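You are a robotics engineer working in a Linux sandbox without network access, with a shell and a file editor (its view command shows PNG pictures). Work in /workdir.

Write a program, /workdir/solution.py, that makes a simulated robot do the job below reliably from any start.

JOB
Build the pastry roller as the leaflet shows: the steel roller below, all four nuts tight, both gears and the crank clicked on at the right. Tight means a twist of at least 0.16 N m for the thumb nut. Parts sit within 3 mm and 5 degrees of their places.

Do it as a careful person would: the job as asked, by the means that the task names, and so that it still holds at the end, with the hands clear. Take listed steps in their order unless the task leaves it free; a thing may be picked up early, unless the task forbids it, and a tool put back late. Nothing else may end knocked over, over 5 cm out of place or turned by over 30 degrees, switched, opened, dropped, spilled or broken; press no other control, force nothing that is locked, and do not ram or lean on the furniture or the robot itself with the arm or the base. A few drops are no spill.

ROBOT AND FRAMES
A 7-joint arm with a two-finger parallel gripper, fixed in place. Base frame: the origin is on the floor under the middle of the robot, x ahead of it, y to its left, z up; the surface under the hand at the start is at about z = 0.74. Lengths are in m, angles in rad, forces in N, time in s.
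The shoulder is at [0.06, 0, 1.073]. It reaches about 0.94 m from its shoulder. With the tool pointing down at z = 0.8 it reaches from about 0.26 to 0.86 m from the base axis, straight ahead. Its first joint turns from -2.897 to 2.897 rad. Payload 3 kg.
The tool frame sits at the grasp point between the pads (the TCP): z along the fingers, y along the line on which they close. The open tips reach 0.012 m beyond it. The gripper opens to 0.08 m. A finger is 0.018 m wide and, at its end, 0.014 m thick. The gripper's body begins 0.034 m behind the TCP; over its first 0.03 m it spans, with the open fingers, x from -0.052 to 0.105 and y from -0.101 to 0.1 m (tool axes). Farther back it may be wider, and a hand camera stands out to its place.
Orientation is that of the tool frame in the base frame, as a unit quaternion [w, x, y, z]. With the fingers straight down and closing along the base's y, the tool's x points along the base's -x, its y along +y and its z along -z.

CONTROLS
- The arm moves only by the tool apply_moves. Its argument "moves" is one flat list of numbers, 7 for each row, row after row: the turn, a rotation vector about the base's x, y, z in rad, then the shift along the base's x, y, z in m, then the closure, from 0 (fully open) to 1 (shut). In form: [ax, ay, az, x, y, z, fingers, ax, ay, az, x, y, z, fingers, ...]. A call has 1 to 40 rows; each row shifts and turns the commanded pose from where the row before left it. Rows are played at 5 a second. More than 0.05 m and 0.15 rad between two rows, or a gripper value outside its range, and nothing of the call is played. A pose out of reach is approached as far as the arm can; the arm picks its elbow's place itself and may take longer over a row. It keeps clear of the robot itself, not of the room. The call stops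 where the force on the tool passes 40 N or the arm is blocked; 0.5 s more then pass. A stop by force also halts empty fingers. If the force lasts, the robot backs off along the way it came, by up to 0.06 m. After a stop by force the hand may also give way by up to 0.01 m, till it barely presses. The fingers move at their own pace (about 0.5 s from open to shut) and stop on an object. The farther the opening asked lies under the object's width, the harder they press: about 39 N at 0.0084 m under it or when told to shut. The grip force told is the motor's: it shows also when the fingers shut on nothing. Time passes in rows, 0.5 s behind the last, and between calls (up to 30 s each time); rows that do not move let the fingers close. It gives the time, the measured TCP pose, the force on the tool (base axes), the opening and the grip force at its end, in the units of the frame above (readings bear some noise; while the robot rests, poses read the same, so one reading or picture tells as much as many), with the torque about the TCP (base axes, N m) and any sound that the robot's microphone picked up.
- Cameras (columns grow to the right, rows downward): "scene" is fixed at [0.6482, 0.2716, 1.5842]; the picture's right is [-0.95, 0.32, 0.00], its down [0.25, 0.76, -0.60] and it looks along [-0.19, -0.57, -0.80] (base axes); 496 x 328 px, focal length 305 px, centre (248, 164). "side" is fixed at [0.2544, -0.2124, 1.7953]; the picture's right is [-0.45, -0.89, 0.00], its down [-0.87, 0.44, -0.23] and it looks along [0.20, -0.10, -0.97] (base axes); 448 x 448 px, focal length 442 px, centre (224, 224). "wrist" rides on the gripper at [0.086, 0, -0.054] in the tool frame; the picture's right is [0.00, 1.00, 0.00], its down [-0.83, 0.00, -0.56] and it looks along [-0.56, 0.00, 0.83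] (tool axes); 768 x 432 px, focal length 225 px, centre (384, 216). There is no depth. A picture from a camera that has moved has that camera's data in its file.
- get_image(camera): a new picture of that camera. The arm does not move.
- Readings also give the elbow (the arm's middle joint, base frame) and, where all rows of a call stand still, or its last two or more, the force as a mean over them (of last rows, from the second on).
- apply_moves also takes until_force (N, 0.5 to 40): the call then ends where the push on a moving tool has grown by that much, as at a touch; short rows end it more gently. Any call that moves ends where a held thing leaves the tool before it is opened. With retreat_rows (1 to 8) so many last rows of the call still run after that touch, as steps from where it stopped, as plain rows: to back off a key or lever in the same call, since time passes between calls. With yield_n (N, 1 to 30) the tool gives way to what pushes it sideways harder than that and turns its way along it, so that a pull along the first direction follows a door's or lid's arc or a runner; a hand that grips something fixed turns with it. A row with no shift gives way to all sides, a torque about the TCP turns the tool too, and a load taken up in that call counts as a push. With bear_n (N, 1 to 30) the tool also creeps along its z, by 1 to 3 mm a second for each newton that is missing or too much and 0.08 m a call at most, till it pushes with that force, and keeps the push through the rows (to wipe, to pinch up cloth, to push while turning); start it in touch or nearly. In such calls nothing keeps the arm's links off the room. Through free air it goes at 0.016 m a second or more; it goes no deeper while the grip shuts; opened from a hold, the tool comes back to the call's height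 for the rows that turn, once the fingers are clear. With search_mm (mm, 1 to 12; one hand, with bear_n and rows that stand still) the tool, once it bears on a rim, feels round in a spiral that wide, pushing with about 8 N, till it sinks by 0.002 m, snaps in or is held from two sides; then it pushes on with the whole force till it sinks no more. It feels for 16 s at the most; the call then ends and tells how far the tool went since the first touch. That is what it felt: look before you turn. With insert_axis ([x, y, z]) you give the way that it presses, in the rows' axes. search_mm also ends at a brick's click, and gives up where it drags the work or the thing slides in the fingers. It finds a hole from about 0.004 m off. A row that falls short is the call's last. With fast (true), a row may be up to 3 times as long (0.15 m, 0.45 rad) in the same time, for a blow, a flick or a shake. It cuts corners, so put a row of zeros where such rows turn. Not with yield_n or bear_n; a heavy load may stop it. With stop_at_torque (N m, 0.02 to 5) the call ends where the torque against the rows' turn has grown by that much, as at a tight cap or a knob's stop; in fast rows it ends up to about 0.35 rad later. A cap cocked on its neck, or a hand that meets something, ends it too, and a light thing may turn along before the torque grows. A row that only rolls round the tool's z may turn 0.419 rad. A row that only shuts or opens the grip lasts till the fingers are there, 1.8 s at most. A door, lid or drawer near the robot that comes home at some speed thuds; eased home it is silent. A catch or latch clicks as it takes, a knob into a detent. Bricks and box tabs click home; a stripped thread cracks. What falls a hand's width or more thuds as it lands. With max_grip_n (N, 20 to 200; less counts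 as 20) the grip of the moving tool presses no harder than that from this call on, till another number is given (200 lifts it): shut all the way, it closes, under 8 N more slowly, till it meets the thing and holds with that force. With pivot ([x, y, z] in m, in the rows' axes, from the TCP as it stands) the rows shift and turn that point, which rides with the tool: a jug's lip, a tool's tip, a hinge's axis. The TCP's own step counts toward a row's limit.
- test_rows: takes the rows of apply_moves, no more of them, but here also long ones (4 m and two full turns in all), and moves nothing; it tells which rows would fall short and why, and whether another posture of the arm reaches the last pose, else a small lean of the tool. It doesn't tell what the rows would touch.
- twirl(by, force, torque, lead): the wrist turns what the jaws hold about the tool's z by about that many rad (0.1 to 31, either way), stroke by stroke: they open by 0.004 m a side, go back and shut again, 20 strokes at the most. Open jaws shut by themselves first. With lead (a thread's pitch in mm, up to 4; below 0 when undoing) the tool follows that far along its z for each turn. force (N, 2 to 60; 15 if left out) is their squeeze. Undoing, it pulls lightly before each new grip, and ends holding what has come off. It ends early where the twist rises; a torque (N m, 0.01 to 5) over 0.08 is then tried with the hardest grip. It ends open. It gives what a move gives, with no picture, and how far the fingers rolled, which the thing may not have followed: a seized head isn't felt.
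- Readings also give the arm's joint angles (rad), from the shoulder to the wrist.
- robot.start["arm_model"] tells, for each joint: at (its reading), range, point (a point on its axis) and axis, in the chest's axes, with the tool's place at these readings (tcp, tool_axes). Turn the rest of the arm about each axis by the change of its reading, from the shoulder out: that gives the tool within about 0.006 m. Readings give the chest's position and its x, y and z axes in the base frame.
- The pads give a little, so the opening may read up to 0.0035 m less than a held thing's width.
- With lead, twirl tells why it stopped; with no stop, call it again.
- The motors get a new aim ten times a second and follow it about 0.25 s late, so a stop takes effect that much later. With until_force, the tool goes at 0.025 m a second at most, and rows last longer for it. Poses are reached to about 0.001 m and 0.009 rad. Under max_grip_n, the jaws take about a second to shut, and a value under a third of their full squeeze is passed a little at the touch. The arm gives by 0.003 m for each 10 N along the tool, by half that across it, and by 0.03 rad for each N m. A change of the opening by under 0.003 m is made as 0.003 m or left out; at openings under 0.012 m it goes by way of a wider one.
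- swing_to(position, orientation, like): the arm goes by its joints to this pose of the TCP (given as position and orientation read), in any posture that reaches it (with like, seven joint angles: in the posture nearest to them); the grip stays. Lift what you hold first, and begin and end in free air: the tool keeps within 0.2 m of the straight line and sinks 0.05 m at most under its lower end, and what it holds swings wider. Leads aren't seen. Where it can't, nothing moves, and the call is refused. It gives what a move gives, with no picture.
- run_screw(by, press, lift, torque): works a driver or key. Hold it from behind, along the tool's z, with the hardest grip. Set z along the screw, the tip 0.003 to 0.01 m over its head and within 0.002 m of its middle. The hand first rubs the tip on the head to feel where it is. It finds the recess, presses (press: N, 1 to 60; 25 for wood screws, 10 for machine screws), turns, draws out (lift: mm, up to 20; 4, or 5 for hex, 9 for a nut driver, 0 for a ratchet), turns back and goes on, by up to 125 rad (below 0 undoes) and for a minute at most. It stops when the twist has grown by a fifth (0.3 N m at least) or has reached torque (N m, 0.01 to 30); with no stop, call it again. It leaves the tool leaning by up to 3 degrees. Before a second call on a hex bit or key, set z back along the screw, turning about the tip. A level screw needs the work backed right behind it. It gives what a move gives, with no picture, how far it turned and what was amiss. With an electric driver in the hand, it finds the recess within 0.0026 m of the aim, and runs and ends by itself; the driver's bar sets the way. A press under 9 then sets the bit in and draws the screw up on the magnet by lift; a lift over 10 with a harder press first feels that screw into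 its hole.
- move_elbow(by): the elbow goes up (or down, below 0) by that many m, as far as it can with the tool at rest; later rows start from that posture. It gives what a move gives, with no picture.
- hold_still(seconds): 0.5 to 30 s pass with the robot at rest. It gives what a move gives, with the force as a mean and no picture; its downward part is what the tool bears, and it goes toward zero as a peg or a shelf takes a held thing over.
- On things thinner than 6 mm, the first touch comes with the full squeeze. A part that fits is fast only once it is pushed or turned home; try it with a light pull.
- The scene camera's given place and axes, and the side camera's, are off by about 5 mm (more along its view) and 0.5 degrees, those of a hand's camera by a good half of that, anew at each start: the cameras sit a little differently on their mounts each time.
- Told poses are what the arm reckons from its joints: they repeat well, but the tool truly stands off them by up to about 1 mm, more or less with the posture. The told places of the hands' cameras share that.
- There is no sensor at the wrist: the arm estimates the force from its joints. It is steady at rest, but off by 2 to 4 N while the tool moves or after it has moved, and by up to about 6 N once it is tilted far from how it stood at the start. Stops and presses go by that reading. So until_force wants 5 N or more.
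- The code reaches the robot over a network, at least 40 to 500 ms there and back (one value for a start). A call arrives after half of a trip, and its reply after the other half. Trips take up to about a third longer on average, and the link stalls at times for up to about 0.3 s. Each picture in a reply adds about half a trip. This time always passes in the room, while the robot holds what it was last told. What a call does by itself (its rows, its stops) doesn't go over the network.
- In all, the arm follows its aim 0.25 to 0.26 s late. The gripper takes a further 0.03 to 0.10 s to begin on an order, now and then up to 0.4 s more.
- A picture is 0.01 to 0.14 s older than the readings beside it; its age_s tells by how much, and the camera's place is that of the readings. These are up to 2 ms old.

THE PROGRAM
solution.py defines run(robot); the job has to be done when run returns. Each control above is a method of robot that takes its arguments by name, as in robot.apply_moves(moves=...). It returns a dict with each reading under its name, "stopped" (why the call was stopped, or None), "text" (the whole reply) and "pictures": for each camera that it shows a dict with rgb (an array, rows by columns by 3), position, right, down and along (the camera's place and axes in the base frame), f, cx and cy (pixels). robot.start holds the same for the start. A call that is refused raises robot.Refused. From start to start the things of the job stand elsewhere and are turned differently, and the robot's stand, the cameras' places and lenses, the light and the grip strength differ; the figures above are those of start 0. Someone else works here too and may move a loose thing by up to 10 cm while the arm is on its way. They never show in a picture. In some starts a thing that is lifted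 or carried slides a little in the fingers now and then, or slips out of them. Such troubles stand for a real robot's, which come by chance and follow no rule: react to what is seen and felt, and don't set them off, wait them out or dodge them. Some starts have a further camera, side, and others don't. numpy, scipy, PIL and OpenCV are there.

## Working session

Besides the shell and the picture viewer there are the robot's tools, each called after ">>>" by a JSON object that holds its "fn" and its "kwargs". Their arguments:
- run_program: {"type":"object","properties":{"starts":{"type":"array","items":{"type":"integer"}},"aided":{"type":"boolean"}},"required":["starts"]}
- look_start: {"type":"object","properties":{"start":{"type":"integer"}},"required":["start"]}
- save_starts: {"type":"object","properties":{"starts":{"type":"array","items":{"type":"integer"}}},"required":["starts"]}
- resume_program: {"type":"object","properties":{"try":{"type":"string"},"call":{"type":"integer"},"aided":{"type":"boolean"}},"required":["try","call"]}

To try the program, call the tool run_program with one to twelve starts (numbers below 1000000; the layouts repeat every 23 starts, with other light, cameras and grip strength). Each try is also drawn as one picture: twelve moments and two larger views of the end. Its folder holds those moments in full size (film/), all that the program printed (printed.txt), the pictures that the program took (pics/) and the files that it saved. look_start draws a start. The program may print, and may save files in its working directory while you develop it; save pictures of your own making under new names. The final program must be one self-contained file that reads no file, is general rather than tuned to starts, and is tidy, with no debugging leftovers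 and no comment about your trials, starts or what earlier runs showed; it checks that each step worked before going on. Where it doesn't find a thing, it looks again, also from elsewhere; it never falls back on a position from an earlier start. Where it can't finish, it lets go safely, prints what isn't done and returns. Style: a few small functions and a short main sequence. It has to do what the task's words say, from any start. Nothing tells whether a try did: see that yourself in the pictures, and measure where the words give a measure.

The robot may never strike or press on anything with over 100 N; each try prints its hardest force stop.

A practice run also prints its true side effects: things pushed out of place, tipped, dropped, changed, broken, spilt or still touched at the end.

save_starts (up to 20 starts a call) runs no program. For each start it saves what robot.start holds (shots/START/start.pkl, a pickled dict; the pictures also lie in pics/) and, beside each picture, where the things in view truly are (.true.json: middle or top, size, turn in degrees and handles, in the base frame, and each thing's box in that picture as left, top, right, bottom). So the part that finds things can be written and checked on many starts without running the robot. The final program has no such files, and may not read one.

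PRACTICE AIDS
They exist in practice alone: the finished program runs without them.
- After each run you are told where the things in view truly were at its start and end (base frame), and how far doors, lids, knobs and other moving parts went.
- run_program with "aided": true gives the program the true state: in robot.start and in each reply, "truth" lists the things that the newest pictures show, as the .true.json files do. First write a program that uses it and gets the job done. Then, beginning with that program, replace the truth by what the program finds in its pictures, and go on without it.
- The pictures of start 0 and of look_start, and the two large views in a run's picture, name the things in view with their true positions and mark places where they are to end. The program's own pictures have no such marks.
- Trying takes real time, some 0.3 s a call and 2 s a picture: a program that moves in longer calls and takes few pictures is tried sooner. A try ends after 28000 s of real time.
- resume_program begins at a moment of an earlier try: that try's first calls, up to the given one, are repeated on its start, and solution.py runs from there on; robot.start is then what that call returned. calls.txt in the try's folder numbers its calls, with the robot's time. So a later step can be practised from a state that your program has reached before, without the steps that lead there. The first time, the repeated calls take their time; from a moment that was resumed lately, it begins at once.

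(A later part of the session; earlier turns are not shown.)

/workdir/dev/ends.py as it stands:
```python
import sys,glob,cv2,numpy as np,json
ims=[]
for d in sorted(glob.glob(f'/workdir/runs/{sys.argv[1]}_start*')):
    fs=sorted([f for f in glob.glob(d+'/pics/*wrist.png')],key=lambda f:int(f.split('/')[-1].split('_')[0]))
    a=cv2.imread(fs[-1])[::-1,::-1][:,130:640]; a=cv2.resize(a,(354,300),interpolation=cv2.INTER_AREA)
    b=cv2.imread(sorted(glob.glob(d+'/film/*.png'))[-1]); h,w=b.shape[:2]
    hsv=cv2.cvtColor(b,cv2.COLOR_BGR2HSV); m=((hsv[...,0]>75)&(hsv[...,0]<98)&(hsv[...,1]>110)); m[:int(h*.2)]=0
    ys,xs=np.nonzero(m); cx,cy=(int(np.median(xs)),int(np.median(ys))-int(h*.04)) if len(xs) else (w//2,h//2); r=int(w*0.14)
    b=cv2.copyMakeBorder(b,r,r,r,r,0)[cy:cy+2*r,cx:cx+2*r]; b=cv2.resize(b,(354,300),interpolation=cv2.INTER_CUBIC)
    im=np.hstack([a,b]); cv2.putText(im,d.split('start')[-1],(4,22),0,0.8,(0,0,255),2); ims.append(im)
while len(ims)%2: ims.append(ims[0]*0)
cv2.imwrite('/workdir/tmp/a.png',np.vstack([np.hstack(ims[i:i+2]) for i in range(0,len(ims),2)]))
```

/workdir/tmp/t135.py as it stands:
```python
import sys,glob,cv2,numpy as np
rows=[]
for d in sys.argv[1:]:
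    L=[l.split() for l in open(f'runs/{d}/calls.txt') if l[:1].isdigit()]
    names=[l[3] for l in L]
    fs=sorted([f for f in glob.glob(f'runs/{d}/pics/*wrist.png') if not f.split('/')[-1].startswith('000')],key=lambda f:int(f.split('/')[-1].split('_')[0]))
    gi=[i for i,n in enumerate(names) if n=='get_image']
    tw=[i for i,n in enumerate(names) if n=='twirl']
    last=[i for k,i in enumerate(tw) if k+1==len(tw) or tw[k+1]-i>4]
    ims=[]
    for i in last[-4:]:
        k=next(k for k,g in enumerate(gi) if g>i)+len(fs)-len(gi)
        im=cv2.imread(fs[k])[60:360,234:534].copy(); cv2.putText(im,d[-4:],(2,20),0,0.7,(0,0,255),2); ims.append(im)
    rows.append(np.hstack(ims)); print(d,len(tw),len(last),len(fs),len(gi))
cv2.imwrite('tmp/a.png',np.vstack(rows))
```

View /workdir/tmp/a.png

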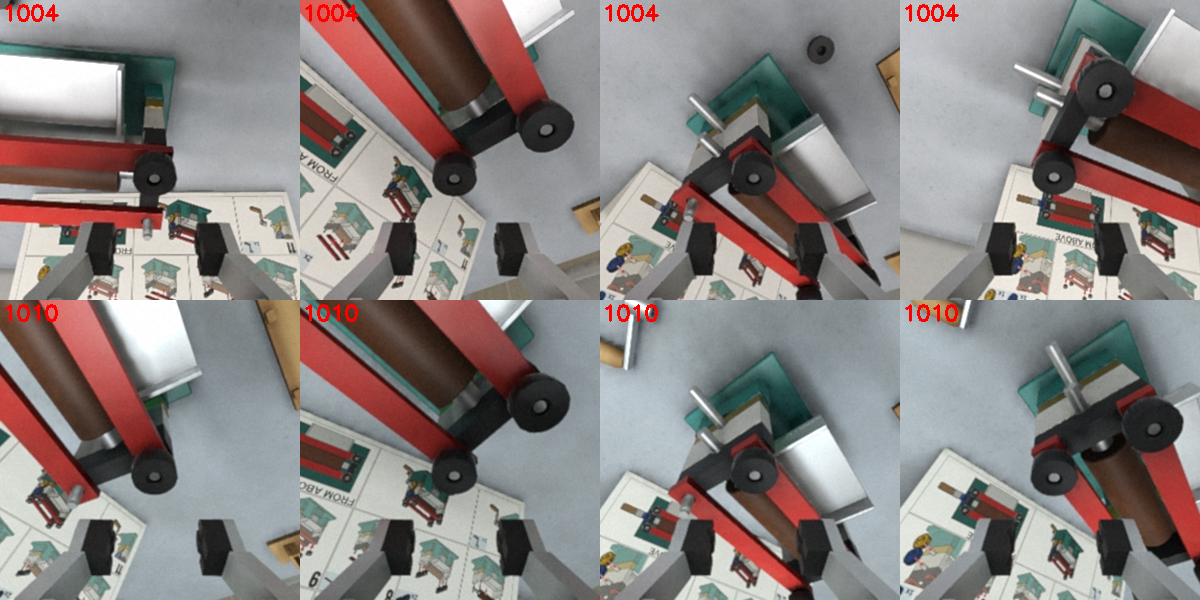

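>>> {"fn": "run_program", "kwargs": {"starts": [1011,1012,1013,1014,1015,1016,1017]}}

```text
start 1011: the program ran to its end; ended at 1643 s after 791 calls; force stops 0; side effects: none; picture: runs/050_start1011/film.png
truly, at the start (base frame, m): roller base middle [0.22, 0.552, 0.826], turned 0.0 degrees; bottom bearing middle [-0.015, 0.45, 0.751], turned 74.0 degrees; bottom bearing middle [-0.071, 0.658, 0.751], turned -115.0 degrees; double bearing middle [-0.187, 0.379, 0.761], turned -163.0 degrees; double bearing middle [0.19, 0.666, 0.761], turned 59.0 degrees; bearing cover middle [0.027, 0.637, 0.752], turned -58.0 degrees; bearing cover middle [0.039, 0.533, 0.752], turned -39.0 degrees; steel roller middle [0.216, 0.365, 0.768], turned -94.0 degrees; wooden roller middle [0.209, 0.438, 0.768], turned -94.0 degrees; feed table middle [-0.239, 0.519, 0.792], turned -105.0 degrees; cross bar middle [-0.025, 0.348, 0.756], turned 0.0 degrees; cross bar middle [-0.024, 0.4, 0.756], turned 0.0 degrees; yellow gear middle [0.591, 0.476, 0.768], turned -108.0 degrees; blue gear middle [0.64, 0.461, 0.768], turned -108.0 degrees; thumb nut middle [0.488, 0.412, 0.748], turned 2.0 degrees; thumb nut middle [0.377, 0.348, 0.748], turned 44.0 degrees
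truly, at the end (base frame, m): roller base middle [0.22, 0.552, 0.826], turned 0.0 degrees; bottom bearing middle [0.305, 0.555, 0.813], turned 0.0 degrees; bottom bearing middle [0.134, 0.555, 0.813], turned 180.0 degrees; double bearing middle [0.134, 0.555, 0.845], turned 180.0 degrees; double bearing middle [0.305, 0.555, 0.845], turned 0.0 degrees; bearing cover middle [0.134, 0.555, 0.877], turned 180.0 degrees; bearing cover middle [0.305, 0.555, 0.877], turned 0.0 degrees; steel roller middle [0.239, 0.555, 0.824], turned -90.0 degrees; wooden roller middle [0.227, 0.555, 0.865], turned -90.0 degrees; feed table middle [0.22, 0.501, 0.806], turned 0.0 degrees; cross bar middle [0.22, 0.585, 0.893], turned 0.0 degrees; cross bar middle [0.22, 0.525, 0.893], turned 0.0 degrees; yellow gear middle [0.323, 0.554, 0.824], turned -90.0 degrees; blue gear middle [0.323, 0.555, 0.865], turned -90.0 degrees; thumb nut middle [0.135, 0.525, 0.907], turned 85.0 degrees; thumb nut middle [0.305, 0.585, 0.907], turned 140.0 degrees
bottom bearing: the bottom bearing slipped out
bottom bearing: the bottom bearing slipped out
double bearing: the arm was stopped: fell short
The pastry roller is built.

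start 1012: the program ran to its end; ended at 1664 s after 794 calls; force stops 0; side effects: none; picture: runs/050_start1012/film.png
truly, at the start (base frame, m): roller base middle [0.518, -0.404, 0.826], turned -135.0 degrees; bottom bearing middle [0.612, -0.235, 0.751], turned -64.0 degrees; bottom bearing middle [0.826, -0.346, 0.751], turned 141.0 degrees; double bearing middle [0.66, -0.309, 0.761], turned -87.0 degrees; double bearing middle [0.765, -0.385, 0.761], turned -140.0 degrees; bearing cover middle [0.67, -0.144, 0.752], turned -119.0 degrees; bearing cover middle [0.672, 0.018, 0.752], turned -148.0 degrees; steel roller middle [0.367, -0.251, 0.768], turned 136.0 degrees; wooden roller middle [0.427, -0.292, 0.768], turned 136.0 degrees; feed table middle [0.805, -0.229, 0.792], turned 11.0 degrees; cross bar middle [0.542, -0.062, 0.756], turned -135.0 degrees; cross bar middle [0.579, -0.099, 0.756], turned -135.0 degrees; yellow gear middle [0.212, -0.531, 0.768], turned 133.0 degrees; blue gear middle [0.174, -0.566, 0.768], turned 133.0 degrees; thumb nut middle [0.288, -0.392, 0.748], turned 125.0 degrees; thumb nut middle [0.209, -0.427, 0.748], turned -31.0 degrees
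truly, at the end (base frame, m): roller base middle [0.517, -0.404, 0.826], turned -135.0 degrees; bottom bearing middle [0.58, -0.346, 0.813], turned -135.0 degrees; bottom bearing middle [0.459, -0.466, 0.813], turned 45.0 degrees; double bearing middle [0.58, -0.346, 0.845], turned -135.0 degrees; double bearing middle [0.459, -0.466, 0.845], turned 45.0 degrees; bearing cover middle [0.58, -0.345, 0.877], turned -135.0 degrees; bearing cover middle [0.46, -0.466, 0.877], turned 45.0 degrees; steel roller middle [0.506, -0.42, 0.824], turned 135.0 degrees; wooden roller middle [0.514, -0.412, 0.865], turned 135.0 degrees; feed table middle [0.482, -0.369, 0.806], turned 45.0 degrees; cross bar middle [0.499, -0.385, 0.893], turned -135.0 degrees; cross bar middle [0.541, -0.427, 0.893], turned -135.0 degrees; yellow gear middle [0.446, -0.479, 0.824], turned 135.0 degrees; blue gear middle [0.446, -0.479, 0.865], turned 135.0 degrees; thumb nut middle [0.601, -0.368, 0.906], turned -177.0 degrees; thumb nut middle [0.481, -0.488, 0.907], turned 51.0 degrees
The pastry roller is built.

start 1013: the program ran to its end; ended at 1689 s after 707 calls; force stops 0; side effects: none; picture: runs/050_start1013/film.png
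truly, at the start (base frame, m): roller base middle [0.408, 0.51, 0.826], turned -44.0 degrees; bottom bearing middle [0.27, 0.64, 0.751], turned -32.0 degrees; bottom bearing middle [0.382, 0.709, 0.751], turned 52.0 degrees; double bearing middle [0.337, 0.633, 0.761], turned -40.0 degrees; double bearing middle [0.558, 0.537, 0.761], turned 44.0 degrees; bearing cover middle [0.088, 0.698, 0.752], turned -159.0 degrees; bearing cover middle [0.283, 0.772, 0.752], turned 86.0 degrees; steel roller middle [0.248, 0.389, 0.768], turned -144.0 degrees; wooden roller middle [0.299, 0.441, 0.768], turned -144.0 degrees; feed table middle [0.209, 0.867, 0.762], turned -137.0 degrees; cross bar middle [0.036, 0.592, 0.756], turned -47.0 degrees; cross bar middle [0.074, 0.628, 0.756], turned -47.0 degrees; yellow gear middle [0.498, 0.153, 0.768], turned -130.0 degrees; blue gear middle [0.539, 0.12, 0.768], turned -130.0 degrees; thumb nut middle [0.408, 0.338, 0.748], turned 36.0 degrees; thumb nut middle [0.421, 0.233, 0.748], turned 159.0 degrees
truly, at the end (base frame, m): roller base middle [0.408, 0.51, 0.826], turned -44.0 degrees; bottom bearing middle [0.349, 0.571, 0.813], turned -44.0 degrees; bottom bearing middle [0.472, 0.453, 0.813], turned -44.0 degrees; double bearing middle [0.349, 0.571, 0.845], turned -44.0 degrees; double bearing middle [0.472, 0.453, 0.845], turned 136.0 degrees; bearing cover middle [0.349, 0.571, 0.877], turned 136.0 degrees; bearing cover middle [0.472, 0.454, 0.877], turned -44.0 degrees; steel roller middle [0.424, 0.499, 0.824], turned -134.0 degrees; wooden roller middle [0.416, 0.507, 0.865], turned -134.0 degrees; feed table middle [0.374, 0.474, 0.806], turned -43.0 degrees; cross bar middle [0.39, 0.49, 0.893], turned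 -44.0 degrees; cross bar middle [0.431, 0.534, 0.893], turned -44.0 degrees; yellow gear middle [0.485, 0.44, 0.824], turned -134.0 degrees; blue gear middle [0.485, 0.44, 0.865], turned -134.0 degrees; thumb nut middle [0.451, 0.432, 0.907], turned 90.0 degrees; thumb nut middle [0.493, 0.475, 0.906], turned -138.0 degrees
yellow gear: the yellow gear has moved
The pastry roller is built.

start 1014: the program ran to its end; ended at 1522 s after 665 calls; force stops 0; side effects: none; picture: runs/050_start1014/film.png
truly, at the start (base frame, m): roller base middle [0.502, 0.13, 0.826], turned -90.0 degrees; bottom bearing middle [0.587, 0.444, 0.751], turned 7.0 degrees; bottom bearing middle [0.544, 0.321, 0.751], turned -180.0 degrees; double bearing middle [0.701, 0.377, 0.761], turned 149.0 degrees; double bearing middle [0.628, 0.183, 0.761], turned -177.0 degrees; bearing cover middle [0.347, 0.561, 0.752], turned 92.0 degrees; bearing cover middle [0.485, 0.4, 0.752], turned -81.0 degrees; steel roller middle [0.316, 0.124, 0.768], turned -178.0 degrees; wooden roller middle [0.388, 0.139, 0.768], turned -178.0 degrees; feed table middle [0.396, 0.558, 0.77], turned 69.0 degrees; cross bar middle [0.298, 0.384, 0.756], turned -97.0 degrees; cross bar middle [0.349, 0.378, 0.756], turned -97.0 degrees; yellow gear middle [0.345, -0.191, 0.768], turned 180.0 degrees; blue gear middle [0.345, -0.243, 0.768], turned 180.0 degrees; thumb nut middle [0.445, -0.091, 0.748], turned 98.0 degrees; thumb nut middle [0.37, -0.031, 0.748], turned 117.0 degrees
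truly, at the end (base frame, m): roller base middle [0.502, 0.13, 0.826], turned -90.0 degrees; bottom bearing middle [0.504, 0.216, 0.813], turned -90.0 degrees; bottom bearing middle [0.504, 0.045, 0.813], turned 90.0 degrees; double bearing middle [0.505, 0.216, 0.845], turned 90.0 degrees; double bearing middle [0.504, 0.045, 0.845], turned -90.0 degrees; bearing cover middle [0.505, 0.216, 0.877], turned -90.0 degrees; bearing cover middle [0.504, 0.045, 0.877], turned -90.0 degrees; steel roller middle [0.504, 0.11, 0.824], turned -180.0 degrees; wooden roller middle [0.505, 0.123, 0.865], turned 0.0 degrees; feed table middle [0.452, 0.13, 0.806], turned -90.0 degrees; cross bar middle [0.475, 0.13, 0.893], turned -90.0 degrees; cross bar middle [0.534, 0.13, 0.893], turned -90.0 degrees; yellow gear middle [0.504, 0.026, 0.824], turned -180.0 degrees; blue gear middle [0.504, 0.027, 0.865], turned 180.0 degrees; thumb nut middle [0.475, 0.215, 0.907], turned 169.0 degrees; thumb nut middle [0.535, 0.045, 0.906], turned -176.0 degrees
thumb nut: the thumb nut is not as it was
The pastry roller is built.

start 1015: the program ran to its end; ended at 1635 s after 768 calls; force stops 0; side effects: none; picture: runs/050_start1015/film.png
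truly, at the start (base frame, m): roller base middle [0.464, -0.452, 0.826], turned -139.0 degrees; bottom bearing middle [0.575, -0.24, 0.751], turned -163.0 degrees; bottom bearing middle [0.45, -0.217, 0.751], turned -133.0 degrees; double bearing middle [0.61, -0.347, 0.761], turned -177.0 degrees; double bearing middle [0.723, -0.373, 0.761], turned 161.0 degrees; bearing cover middle [0.688, -0.263, 0.752], turned -117.0 degrees; bearing cover middle [0.649, -0.475, 0.752], turned -27.0 degrees; steel roller middle [0.332, -0.318, 0.768], turned 135.0 degrees; wooden roller middle [0.391, -0.361, 0.768], turned 135.0 degrees; feed table middle [0.865, -0.29, 0.792], turned 69.0 degrees; cross bar middle [0.524, -0.088, 0.756], turned -130.0 degrees; cross bar middle [0.564, -0.122, 0.756], turned -130.0 degrees; yellow gear middle [0.134, -0.533, 0.768], turned 126.0 degrees; blue gear middle [0.092, -0.563, 0.768], turned 126.0 degrees; thumb nut middle [0.22, -0.485, 0.748], turned 30.0 degrees; thumb nut middle [0.154, -0.45, 0.748], turned -98.0 degrees
truly, at the end (base frame, m): roller base middle [0.464, -0.452, 0.826], turned -139.0 degrees; bottom bearing middle [0.531, -0.399, 0.813], turned -139.0 degrees; bottom bearing middle [0.402, -0.51, 0.813], turned -139.0 degrees; double bearing middle [0.531, -0.399, 0.845], turned 41.0 degrees; double bearing middle [0.403, -0.51, 0.845], turned 41.0 degrees; bearing cover middle [0.531, -0.399, 0.877], turned -139.0 degrees; bearing cover middle [0.403, -0.51, 0.877], turned 41.0 degrees; steel roller middle [0.452, -0.467, 0.824], turned 131.0 degrees; wooden roller middle [0.461, -0.459, 0.865], turned 131.0 degrees; feed table middle [0.432, -0.414, 0.806], turned 41.0 degrees; cross bar middle [0.447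, -0.432, 0.893], turned -139.0 degrees; cross bar middle [0.486, -0.478, 0.893], turned -139.0 degrees; yellow gear middle [0.388, -0.522, 0.824], turned 131.0 degrees; blue gear middle [0.388, -0.522, 0.865], turned 131.0 degrees; thumb nut middle [0.382, -0.487, 0.907], turned 91.0 degrees; thumb nut middle [0.421, -0.533, 0.907], turned -8.0 degrees
bottom bearing: the bottom bearing is not as it was
double bearing: the double bearing slipped out
The pastry roller is built.

start 1016: the program ran to its end; ended at 1744 s after 629 calls; force stops 0; side effects: none; picture: runs/050_start1016/film.png
truly, at the start (base frame, m): roller base middle [0.638, 0.254, 0.826], turned -136.0 degrees; bottom bearing middle [0.371, 0.444, 0.751], turned 60.0 degrees; bottom bearing middle [0.563, 0.369, 0.751], turned -153.0 degrees; double bearing middle [0.321, 0.42, 0.761], turned -142.0 degrees; double bearing middle [0.398, 0.579, 0.761], turned -174.0 degrees; bearing cover middle [0.403, 0.744, 0.752], turned 164.0 degrees; bearing cover middle [0.491, 0.435, 0.752], turned -25.0 degrees; steel roller middle [0.411, 0.154, 0.768], turned -135.0 degrees; wooden roller middle [0.454, 0.214, 0.768], turned -135.0 degrees; feed table middle [0.238, 0.522, 0.792], turned 178.0 degrees; cross bar middle [0.212, 0.339, 0.756], turned -48.0 degrees; cross bar middle [0.251, 0.374, 0.756], turned -48.0 degrees; yellow gear middle [0.704, -0.013, 0.768], turned -138.0 degrees; blue gear middle [0.739, -0.052, 0.768], turned -138.0 degrees; thumb nut middle [0.522, 0.034, 0.748], turned 155.0 degrees; thumb nut middle [0.615, -0.038, 0.748], turned 162.0 degrees
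truly, at the end (base frame, m): roller base middle [0.638, 0.253, 0.826], turned -136.0 degrees; bottom bearing middle [0.58, 0.192, 0.813], turned 44.0 degrees; bottom bearing middle [0.702, 0.31, 0.813], turned -136.0 degrees; double bearing middle [0.58, 0.192, 0.845], turned -136.0 degrees; double bearing middle [0.702, 0.31, 0.845], turned -136.0 degrees; bearing cover middle [0.58, 0.192, 0.877], turned -136.0 degrees; bearing cover middle [0.702, 0.311, 0.877], turned 44.0 degrees; steel roller middle [0.626, 0.237, 0.824], turned 134.0 degrees; wooden roller middle [0.635, 0.246, 0.865], turned 134.0 degrees; feed table middle [0.603, 0.289, 0.806], turned 44.0 degrees; cross bar middle [0.619, 0.272, 0.893], turned -136.0 degrees; cross bar middle [0.661, 0.229, 0.893], turned -136.0 degrees; yellow gear middle [0.566, 0.179, 0.824], turned 134.0 degrees; blue gear middle [0.566, 0.179, 0.865], turned 134.0 degrees; thumb nut middle [0.6, 0.171, 0.907], turned 160.0 degrees; thumb nut middle [0.722, 0.289, 0.907], turned -177.0 degrees
The pastry roller is built.

start 1017: the program ran to its end; ended at 1675 s after 698 calls; force stops 0; side effects: none; picture: runs/050_start1017/film.png
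truly, at the start (base frame, m): roller base middle [0.679, 0.069, 0.826], turned -92.0 degrees; bottom bearing middle [0.568, 0.17, 0.751], turned 5.0 degrees; bottom bearing middle [0.636, 0.367, 0.751], turned 82.0 degrees; double bearing middle [0.588, 0.41, 0.761], turned -85.0 degrees; double bearing middle [0.65, 0.317, 0.761], turned -89.0 degrees; bearing cover middle [0.653, 0.261, 0.752], turned -90.0 degrees; bearing cover middle [0.746, 0.418, 0.752], turned -147.0 degrees; steel roller middle [0.44, 0.182, 0.768], turned -180.0 degrees; wooden roller middle [0.512, 0.194, 0.768], turned -180.0 degrees; feed table middle [0.747, 0.585, 0.792], turned -96.0 degrees; cross bar middle [0.443, 0.448, 0.756], turned -101.0 degrees; cross bar middle [0.494, 0.438, 0.756], turned -101.0 degrees; yellow gear middle [0.573, -0.152, 0.768], turned 148.0 degrees; blue gear middle [0.545, -0.196, 0.768], turned 148.0 degrees; thumb nut middle [0.444, -0.022, 0.748], turned 162.0 degrees; thumb nut middle [0.501, -0.061, 0.748], turned -163.0 degrees
truly, at the end (base frame, m): roller base middle [0.679, 0.069, 0.826], turned -92.0 degrees; bottom bearing middle [0.68, -0.016, 0.813], turned -91.0 degrees; bottom bearing middle [0.684, 0.155, 0.813], turned 88.0 degrees; double bearing middle [0.68, -0.016, 0.845], turned -92.0 degrees; double bearing middle [0.684, 0.155, 0.845], turned -92.0 degrees; bearing cover middle [0.685, 0.155, 0.877], turned 88.0 degrees; bearing cover middle [0.68, -0.015, 0.877], turned 88.0 degrees; steel roller middle [0.681, 0.05, 0.824], turned 179.0 degrees; wooden roller middle [0.682, 0.062, 0.865], turned 179.0 degrees; feed table middle [0.628, 0.071, 0.806], turned -92.0 degrees; cross bar middle [0.652, 0.071, 0.893], turned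 -92.0 degrees; cross bar middle [0.712, 0.068, 0.893], turned -92.0 degrees; yellow gear middle [0.679, -0.034, 0.824], turned 179.0 degrees; blue gear middle [0.679, -0.034, 0.865], turned 178.0 degrees; thumb nut middle [0.649, -0.015, 0.906], turned -155.0 degrees; thumb nut middle [0.654, 0.155, 0.907], turned -83.0 degrees
The pastry roller is built.
```

```bash
cd /workdir; cmp solution.py tmp/final_v2.py && echo same; OMP_NUM_THREADS=1 python3 dev/ends.py 050; python3 tmp/t135.py 050_start1011 >/dev/null; cp tmp/a.png tmp/b.png; OMP_NUM_THREADS=1 python3 dev/ends.py 050; for d in runs/050_start*; do echo $d $(grep -c twirl $d/calls.txt); done
```

```text
same
runs/050_start1011 12
runs/050_start1012 12
runs/050_start1013 12
runs/050_start1014 12
runs/050_start1015 12
runs/050_start1016 12
runs/050_start1017 12
```

View /workdir/tmp/a.png

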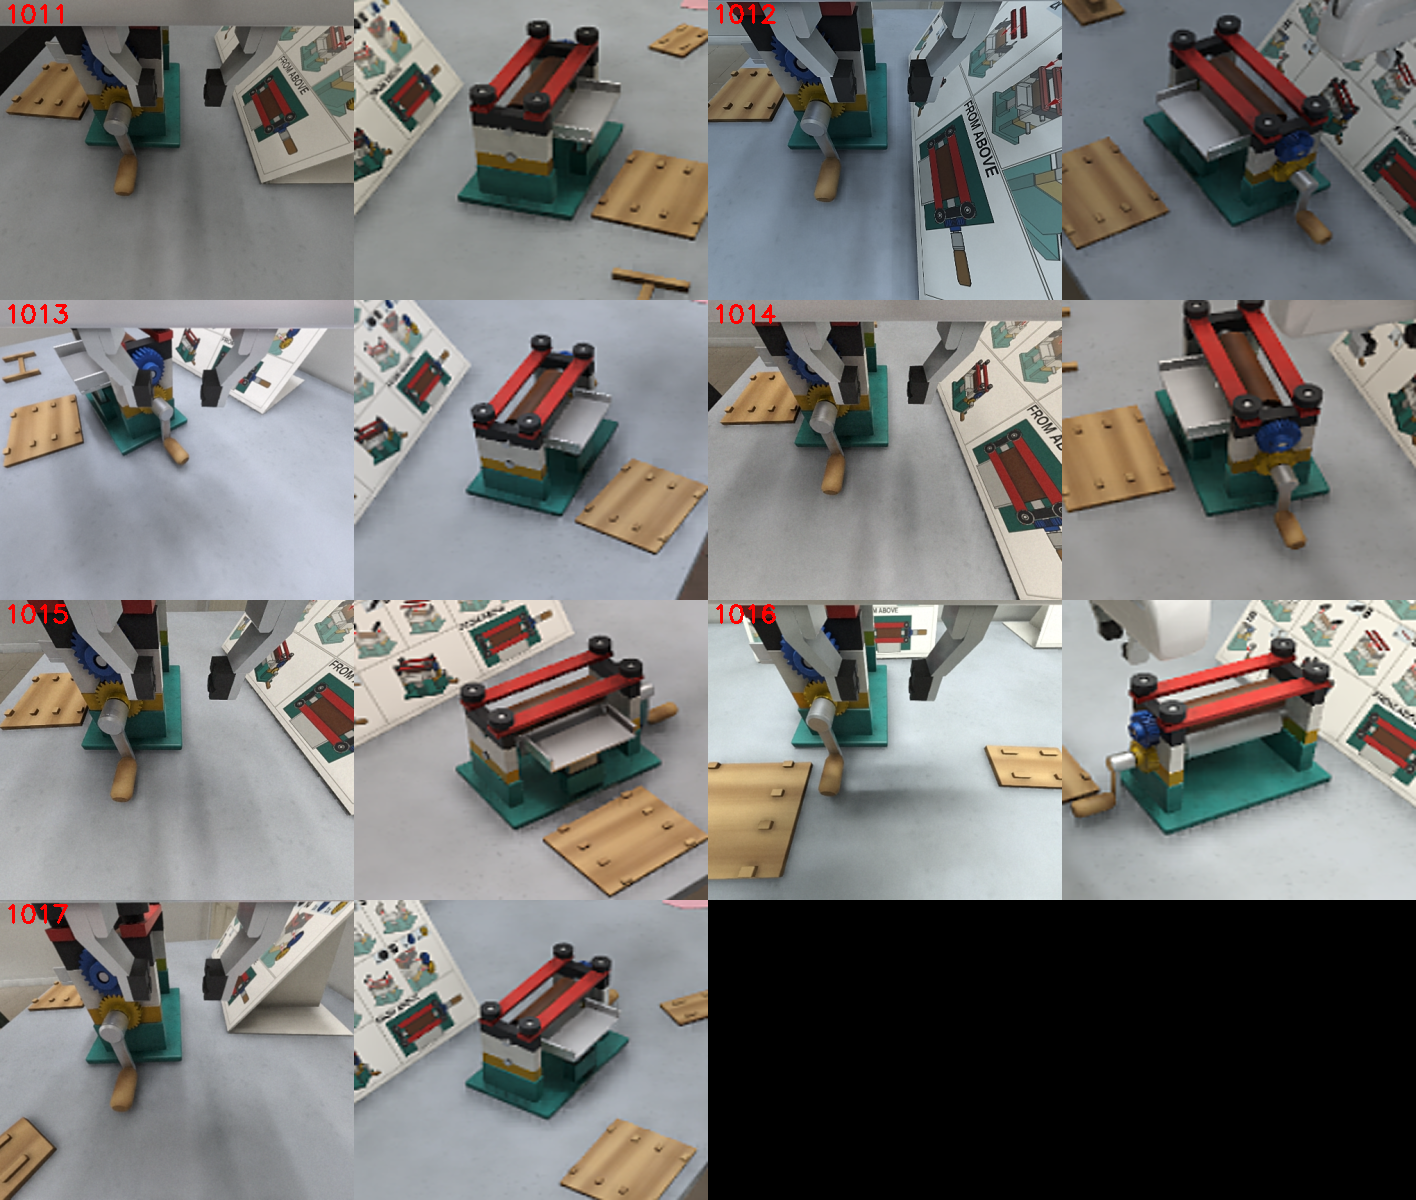

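>>> {"fn": "run_program", "kwargs": {"starts": [1018,1019,1020,1021,1022,1023]}}

```text
start 1018: the program ran to its end; ended at 1557 s after 667 calls; force stops 0; side effects: none; picture: runs/051_start1018/film.png
truly, at the start (base frame, m): roller base middle [0.628, -0.2, 0.826], turned -74.0 degrees; bottom bearing middle [0.798, 0.172, 0.751], turned -21.0 degrees; bottom bearing middle [0.617, 0.033, 0.751], turned -85.0 degrees; double bearing middle [0.592, 0.108, 0.761], turned -13.0 degrees; double bearing middle [0.715, 0.131, 0.761], turned 87.0 degrees; bearing cover middle [0.633, -0.026, 0.752], turned 65.0 degrees; bearing cover middle [0.52, 0.038, 0.752], turned 19.0 degrees; steel roller middle [0.408, -0.179, 0.768], turned 178.0 degrees; wooden roller middle [0.48, -0.17, 0.768], turned 178.0 degrees; feed table middle [0.473, 0.231, 0.792], turned 156.0 degrees; cross bar middle [0.386, 0.053, 0.756], turned -84.0 degrees; cross bar middle [0.438, 0.058, 0.756], turned -84.0 degrees; yellow gear middle [0.484, -0.476, 0.768], turned -178.0 degrees; blue gear middle [0.487, -0.528, 0.768], turned -178.0 degrees; thumb nut middle [0.417, -0.341, 0.748], turned 61.0 degrees; thumb nut middle [0.398, -0.438, 0.748], turned 94.0 degrees
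truly, at the end (base frame, m): roller base middle [0.628, -0.2, 0.826], turned -74.0 degrees; bottom bearing middle [0.608, -0.116, 0.813], turned -74.0 degrees; bottom bearing middle [0.653, -0.281, 0.813], turned -75.0 degrees; double bearing middle [0.653, -0.281, 0.845], turned -75.0 degrees; double bearing middle [0.608, -0.116, 0.845], turned 106.0 degrees; bearing cover middle [0.653, -0.281, 0.877], turned -75.0 degrees; bearing cover middle [0.608, -0.116, 0.877], turned -74.0 degrees; steel roller middle [0.636, -0.218, 0.824], turned -165.0 degrees; wooden roller middle [0.632, -0.206, 0.865], turned -165.0 degrees; feed table middle [0.58, -0.213, 0.806], turned 106.0 degrees; cross bar middle [0.601, -0.206, 0.893], turned 105.0 degrees; cross bar middle [0.659, -0.191, 0.893], turned -75.0 degrees; yellow gear middle [0.658, -0.299, 0.824], turned -165.0 degrees; blue gear middle [0.658, -0.299, 0.865], turned -165.0 degrees; thumb nut middle [0.682, -0.273, 0.906], turned 159.0 degrees; thumb nut middle [0.636, -0.109, 0.907], turned -148.0 degrees
crank: the crank is not as it was
The pastry roller is built.

start 1019: the program ran to its end; ended at 1974 s after 938 calls; force stops 0; side effects: none; picture: runs/051_start1019/film.png
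truly, at the start (base frame, m): roller base middle [0.617, 0.405, 0.826], turned -24.0 degrees; bottom bearing middle [0.462, 0.578, 0.751], turned -75.0 degrees; bottom bearing middle [0.337, 0.649, 0.751], turned 118.0 degrees; double bearing middle [0.365, 0.529, 0.761], turned -146.0 degrees; double bearing middle [0.416, 0.609, 0.761], turned -44.0 degrees; bearing cover middle [0.484, 0.507, 0.752], turned 135.0 degrees; bearing cover middle [0.114, 0.643, 0.752], turned 99.0 degrees; steel roller middle [0.408, 0.297, 0.768], turned -140.0 degrees; wooden roller middle [0.456, 0.352, 0.768], turned -140.0 degrees; feed table middle [0.405, 0.778, 0.792], turned -45.0 degrees; cross bar middle [0.208, 0.506, 0.756], turned -42.0 degrees; cross bar middle [0.243, 0.544, 0.756], turned -42.0 degrees; yellow gear middle [0.643, 0.075, 0.768], turned -120.0 degrees; blue gear middle [0.688, 0.049, 0.768], turned -120.0 degrees; thumb nut middle [0.509, 0.16, 0.748], turned -73.0 degrees; thumb nut middle [0.746, 0.147, 0.748], turned 145.0 degrees
truly, at the end (base frame, m): roller base middle [0.617, 0.405, 0.826], turned -24.0 degrees; bottom bearing middle [0.696, 0.373, 0.813], turned -24.0 degrees; bottom bearing middle [0.54, 0.443, 0.813], turned 156.0 degrees; double bearing middle [0.54, 0.443, 0.845], turned 156.0 degrees; double bearing middle [0.696, 0.373, 0.845], turned -24.0 degrees; bearing cover middle [0.54, 0.443, 0.877], turned 156.0 degrees; bearing cover middle [0.695, 0.373, 0.877], turned -24.0 degrees; steel roller middle [0.636, 0.4, 0.824], turned -114.0 degrees; wooden roller middle [0.625, 0.405, 0.865], turned -114.0 degrees; feed table middle [0.596, 0.36, 0.806], turned -24.0 degrees; cross bar middle [0.605, 0.381, 0.893], turned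 -24.0 degrees; cross bar middle [0.63, 0.436, 0.893], turned -24.0 degrees; yellow gear middle [0.713, 0.366, 0.824], turned -114.0 degrees; blue gear middle [0.713, 0.366, 0.865], turned 66.0 degrees; thumb nut middle [0.708, 0.401, 0.906], turned -71.0 degrees; thumb nut middle [0.528, 0.415, 0.906], turned -120.0 degrees
feed table: the feed table slipped out
feed table: the feed table slipped out
bearing cover: the bearing cover slipped out
thumb nut: the thumb nut slipped out
thumb nut: the thumb nut is not as it was
thumb nut: the thumb nut slipped out
The pastry roller is built.

start 1020: the program ran to its end; ended at 1562 s after 701 calls; force stops 0; side effects: none; picture: runs/051_start1020/film.png
truly, at the start (base frame, m): roller base middle [0.345, 0.588, 0.826], turned -1.0 degrees; bottom bearing middle [0.15, 0.476, 0.751], turned 5.0 degrees; bottom bearing middle [0.147, 0.737, 0.751], turned -136.0 degrees; double bearing middle [0.182, 0.62, 0.761], turned -2.0 degrees; double bearing middle [0.06, 0.619, 0.761], turned -59.0 degrees; bearing cover middle [0.043, 0.52, 0.752], turned -16.0 degrees; bearing cover middle [0.038, 0.718, 0.752], turned -141.0 degrees; steel roller middle [0.318, 0.354, 0.768], turned -108.0 degrees; wooden roller middle [0.328, 0.427, 0.768], turned -107.0 degrees; feed table middle [-0.123, 0.599, 0.792], turned -84.0 degrees; cross bar middle [0.033, 0.336, 0.756], turned -7.0 degrees; cross bar middle [0.039, 0.388, 0.756], turned -7.0 degrees; yellow gear middle [0.692, 0.405, 0.768], turned -65.0 degrees; blue gear middle [0.739, 0.427, 0.768], turned -65.0 degrees; thumb nut middle [0.51, 0.338, 0.748], turned 137.0 degrees; thumb nut middle [0.584, 0.476, 0.748], turned -156.0 degrees
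truly, at the end (base frame, m): roller base middle [0.345, 0.588, 0.826], turned -1.0 degrees; bottom bearing middle [0.43, 0.589, 0.813], turned 179.0 degrees; double bearing middle [0.43, 0.589, 0.845], turned -1.0 degrees; double bearing middle [0.26, 0.593, 0.845], turned 179.0 degrees; bearing cover middle [0.43, 0.589, 0.877], turned -1.0 degrees; bearing cover middle [0.26, 0.593, 0.877], turned 179.0 degrees; steel roller middle [0.365, 0.59, 0.824], turned -91.0 degrees; wooden roller middle [0.352, 0.591, 0.865], turned -91.0 degrees; feed table middle [0.344, 0.538, 0.806], turned -1.0 degrees; cross bar middle [0.345, 0.562, 0.893], turned -1.0 degrees; cross bar middle [0.346, 0.621, 0.893], turned -1.0 degrees; yellow gear middle [0.449, 0.589, 0.824], turned -91.0 degrees; blue gear middle [0.448, 0.589, 0.865], turned 89.0 degrees; thumb nut middle [0.431, 0.619, 0.906], turned -125.0 degrees; thumb nut middle [0.26, 0.563, 0.906], turned -62.0 degrees; thumb nut middle [0.43, 0.559, 0.907], turned 128.0 degrees
The pastry roller is built.

start 1021: the program ran to its end; ended at 1440 s after 653 calls; force stops 0; side effects: none; picture: runs/051_start1021/film.png
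truly, at the start (base frame, m): roller base middle [0.333, 0.449, 0.826], turned 129.0 degrees; bottom bearing middle [0.194, 0.625, 0.751], turned -58.0 degrees; bottom bearing middle [0.324, 0.653, 0.751], turned 49.0 degrees; double bearing middle [0.231, 0.752, 0.761], turned 89.0 degrees; double bearing middle [0.119, 0.786, 0.761], turned 150.0 degrees; bearing cover middle [0.11, 0.626, 0.752], turned 165.0 degrees; bearing cover middle [0.107, 0.401, 0.752], turned 150.0 degrees; steel roller middle [0.207, 0.284, 0.768], turned -142.0 degrees; wooden roller middle [0.256, 0.339, 0.768], turned -142.0 degrees; feed table middle [-0.033, 0.67, 0.757], turned -87.0 degrees; cross bar middle [-0.021, 0.504, 0.756], turned -50.0 degrees; cross bar middle [0.02, 0.538, 0.756], turned -50.0 degrees; yellow gear middle [0.522, 0.124, 0.768], turned -157.0 degrees; blue gear middle [0.542, 0.076, 0.768], turned -157.0 degrees; thumb nut middle [0.317, 0.182, 0.748], turned 126.0 degrees; thumb nut middle [0.409, 0.158, 0.748], turned 101.0 degrees
truly, at the end (base frame, m): roller base middle [0.333, 0.449, 0.826], turned 129.0 degrees; bottom bearing middle [0.385, 0.38, 0.813], turned 129.0 degrees; bottom bearing middle [0.277, 0.512, 0.813], turned -51.0 degrees; double bearing middle [0.385, 0.38, 0.845], turned -51.0 degrees; double bearing middle [0.277, 0.512, 0.845], turned 129.0 degrees; bearing cover middle [0.385, 0.38, 0.877], turned 129.0 degrees; bearing cover middle [0.277, 0.512, 0.877], turned 129.0 degrees; steel roller middle [0.319, 0.462, 0.824], turned 39.0 degrees; wooden roller middle [0.326, 0.452, 0.865], turned 39.0 degrees; feed table middle [0.371, 0.48, 0.806], turned -50.0 degrees; cross bar middle [0.353, 0.465, 0.893], turned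 -50.0 degrees; cross bar middle [0.307, 0.428, 0.893], turned -50.0 degrees; yellow gear middle [0.265, 0.527, 0.824], turned 39.0 degrees; blue gear middle [0.265, 0.526, 0.865], turned -141.0 degrees; thumb nut middle [0.254, 0.494, 0.907], turned 22.0 degrees; thumb nut middle [0.361, 0.362, 0.907], turned -176.0 degrees
bottom bearing: the bottom bearing is not as it was
The pastry roller is built.

start 1022: the program ran to its end; ended at 1605 s after 736 calls; force stops 0; side effects: none; picture: runs/051_start1022/film.png
truly, at the start (base frame, m): roller base middle [0.752, -0.127, 0.826], turned -87.0 degrees; bottom bearing middle [0.762, 0.047, 0.751], turned 84.0 degrees; bottom bearing middle [0.732, 0.129, 0.751], turned -106.0 degrees; double bearing middle [0.745, 0.375, 0.761], turned 81.0 degrees; double bearing middle [0.855, 0.122, 0.761], turned 97.0 degrees; bearing cover middle [0.609, 0.349, 0.752], turned 109.0 degrees; bearing cover middle [0.851, 0.298, 0.752], turned 169.0 degrees; steel roller middle [0.548, -0.095, 0.768], turned 176.0 degrees; wooden roller middle [0.621, -0.089, 0.768], turned 176.0 degrees; feed table middle [0.697, 0.249, 0.802], turned -26.0 degrees; cross bar middle [0.551, 0.19, 0.756], turned -90.0 degrees; cross bar middle [0.603, 0.19, 0.756], turned -90.0 degrees; yellow gear middle [0.675, -0.464, 0.768], turned -174.0 degrees; blue gear middle [0.681, -0.515, 0.768], turned -174.0 degrees; thumb nut middle [0.624, -0.285, 0.748], turned -51.0 degrees; thumb nut middle [0.577, -0.359, 0.748], turned -29.0 degrees
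truly, at the end (base frame, m): roller base middle [0.752, -0.127, 0.826], turned -87.0 degrees; bottom bearing middle [0.76, -0.212, 0.813], turned 93.0 degrees; bottom bearing middle [0.75, -0.042, 0.813], turned -87.0 degrees; double bearing middle [0.749, -0.042, 0.845], turned 93.0 degrees; double bearing middle [0.76, -0.212, 0.845], turned 93.0 degrees; bearing cover middle [0.749, -0.042, 0.877], turned 93.0 degrees; bearing cover middle [0.76, -0.212, 0.877], turned 93.0 degrees; steel roller middle [0.756, -0.147, 0.824], turned -177.0 degrees; wooden roller middle [0.755, -0.134, 0.865], turned -176.0 degrees; feed table middle [0.701, -0.13, 0.806], turned -87.0 degrees; cross bar middle [0.725, -0.129, 0.893], turned -86.0 degrees; cross bar middle [0.785, -0.125, 0.893], turned -87.0 degrees; yellow gear middle [0.761, -0.231, 0.824], turned -177.0 degrees; blue gear middle [0.761, -0.23, 0.865], turned -176.0 degrees; thumb nut middle [0.72, -0.044, 0.906], turned 19.0 degrees; thumb nut middle [0.78, -0.041, 0.906], turned 119.0 degrees
thumb nut: the thumb nut is not as it was
The pastry roller is built.

start 1023: the program ran to its end; ended at 1778 s after 805 calls; force stops 0; side effects: none; picture: runs/051_start1023/film.png
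truly, at the start (base frame, m): roller base middle [0.654, -0.032, 0.826], turned -87.0 degrees; bottom bearing middle [0.589, 0.121, 0.751], turned 62.0 degrees; bottom bearing middle [0.736, 0.147, 0.751], turned -155.0 degrees; double bearing middle [0.616, 0.222, 0.761], turned 45.0 degrees; double bearing middle [0.742, 0.263, 0.761], turned -16.0 degrees; bearing cover middle [0.764, 0.007, 0.752], turned -167.0 degrees; bearing cover middle [0.481, 0.137, 0.752], turned 87.0 degrees; steel roller middle [0.446, -0.057, 0.768], turned 180.0 degrees; wooden roller middle [0.518, -0.046, 0.768], turned 180.0 degrees; feed table middle [0.623, 0.421, 0.792], turned 1.0 degrees; cross bar middle [0.461, 0.282, 0.756], turned -96.0 degrees; cross bar middle [0.513, 0.277, 0.756], turned -96.0 degrees; yellow gear middle [0.463, -0.358, 0.768], turned 166.0 degrees; blue gear middle [0.451, -0.409, 0.768], turned 166.0 degrees; thumb nut middle [0.455, -0.205, 0.748], turned 90.0 degrees; thumb nut middle [0.435, -0.286, 0.748], turned 95.0 degrees
truly, at the end (base frame, m): roller base middle [0.654, -0.032, 0.826], turned -87.0 degrees; bottom bearing middle [0.661, -0.117, 0.813], turned 93.0 degrees; bottom bearing middle [0.652, 0.054, 0.813], turned 93.0 degrees; double bearing middle [0.661, -0.116, 0.845], turned -87.0 degrees; double bearing middle [0.652, 0.054, 0.845], turned -87.0 degrees; bearing cover middle [0.661, -0.116, 0.877], turned 93.0 degrees; bearing cover middle [0.652, 0.054, 0.877], turned 93.0 degrees; steel roller middle [0.657, -0.051, 0.824], turned -177.0 degrees; wooden roller middle [0.657, -0.039, 0.865], turned -177.0 degrees; feed table middle [0.604, -0.034, 0.806], turned 93.0 degrees; cross bar middle [0.627, -0.033, 0.893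], turned -88.0 degrees; cross bar middle [0.687, -0.029, 0.893], turned -87.0 degrees; yellow gear middle [0.661, -0.135, 0.824], turned -177.0 degrees; blue gear middle [0.661, -0.135, 0.865], turned -177.0 degrees; thumb nut middle [0.631, -0.118, 0.907], turned -120.0 degrees; thumb nut middle [0.683, 0.055, 0.906], turned -123.0 degrees
crank: the crank slipped out
The pastry roller is built.
```

```bash
cd /workdir; cmp solution.py tmp/final_v2.py && echo same; OMP_NUM_THREADS=1 python3 dev/ends.py 051; cp tmp/a.png tmp/ends51.png; python3 tmp/t135.py 051_start1019 051_start1020; cat runs/049_start*/printed.txt runs/050_start*/printed.txt runs/051_start*/printed.txt | grep -v "is built" | sed 's/^[^:]*: the [a-z]* \?\(bearing\|cover\|table\|nut\|gear\|roller\|bar\)\? \?//' | sort | uniq -c; grep -l "slipped out" runs/049_start*/printed.txt runs/05[01]_start*/printed.txt
```

```text
same
051_start1019 12 4 232 232
051_start1020 12 4 185 185
      1 does not sit well in the hand
      1 has moved
     12 is not as it was
     12 slipped out
      1 was stopped: fell short
runs/049_start1001/printed.txt
runs/049_start1007/printed.txt
runs/049_start1008/printed.txt
runs/050_start1011/printed.txt
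runs/050_start1015/printed.txt
runs/051_start1019/printed.txt
runs/051_start1023/printed.txt
```

View /workdir/tmp/ends51.png

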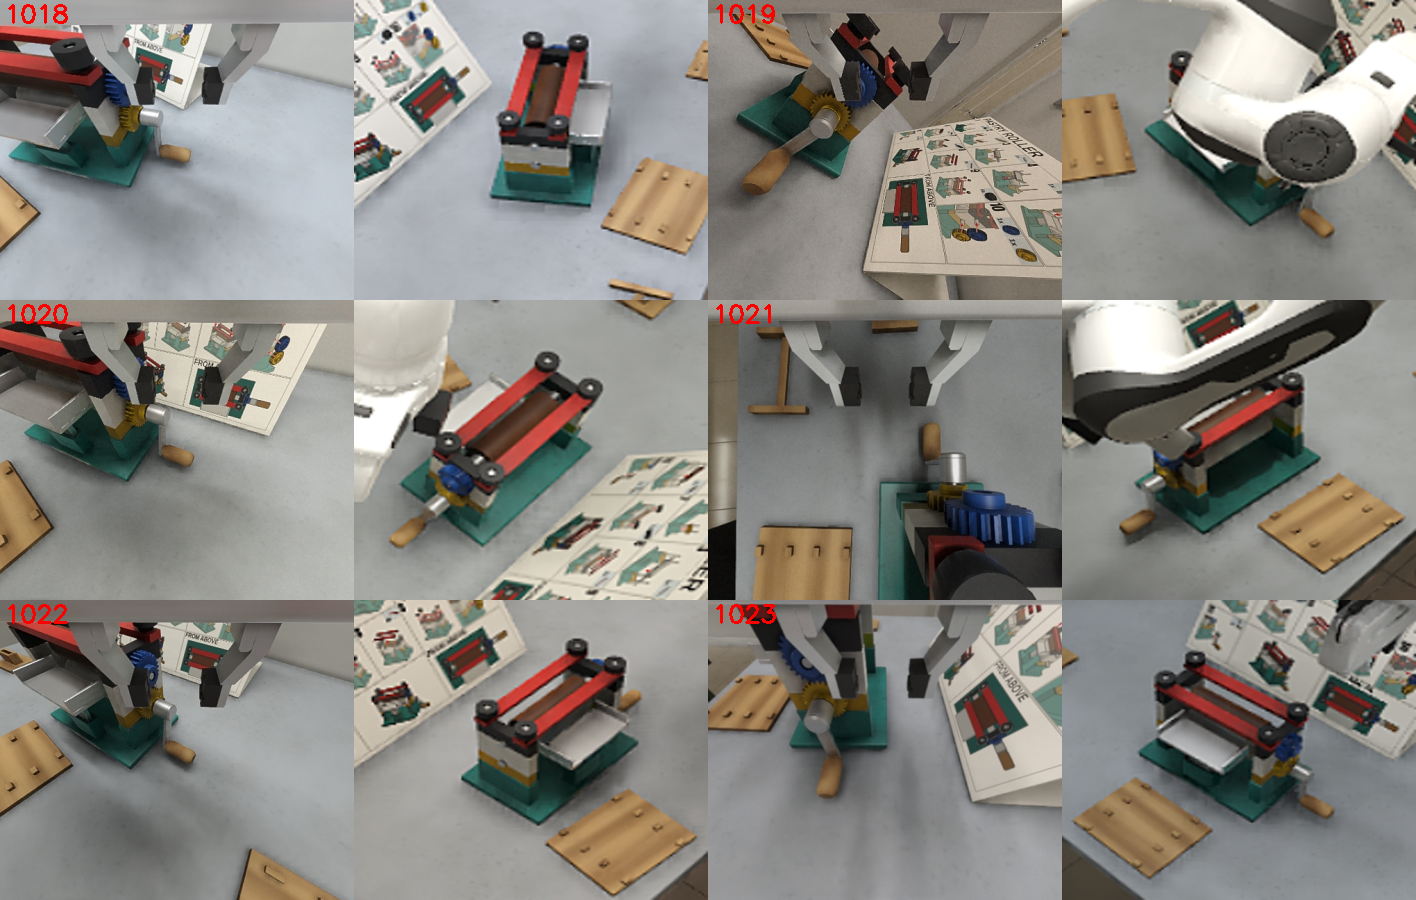

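View /workdir/tmp/a.png

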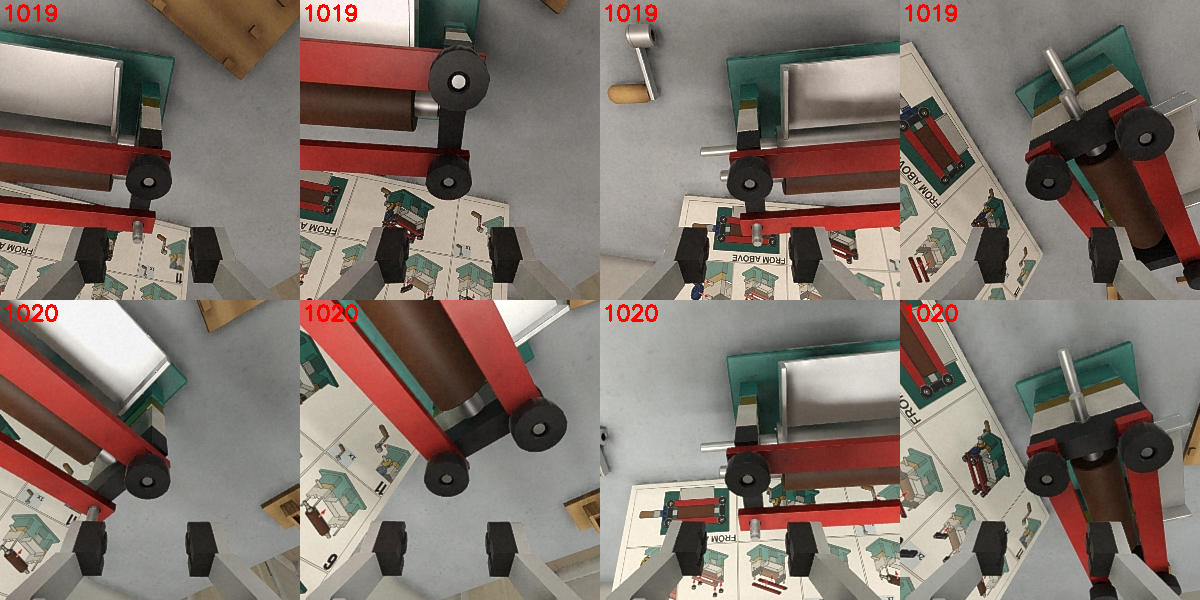

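```bash
cd /workdir; python3 tmp/t135.py 051_start1021 049_start1001 049_start1007; cmp solution.py runs/051_start1023/solution.py && cmp solution.py runs/049_start1001/solution.py && echo "solution.py is the file that was tried"
```

```text
051_start1021 12 4 174 174
049_start1001 12 4 211 211
049_start1007 12 4 192 192
solution.py is the file that was tried
```

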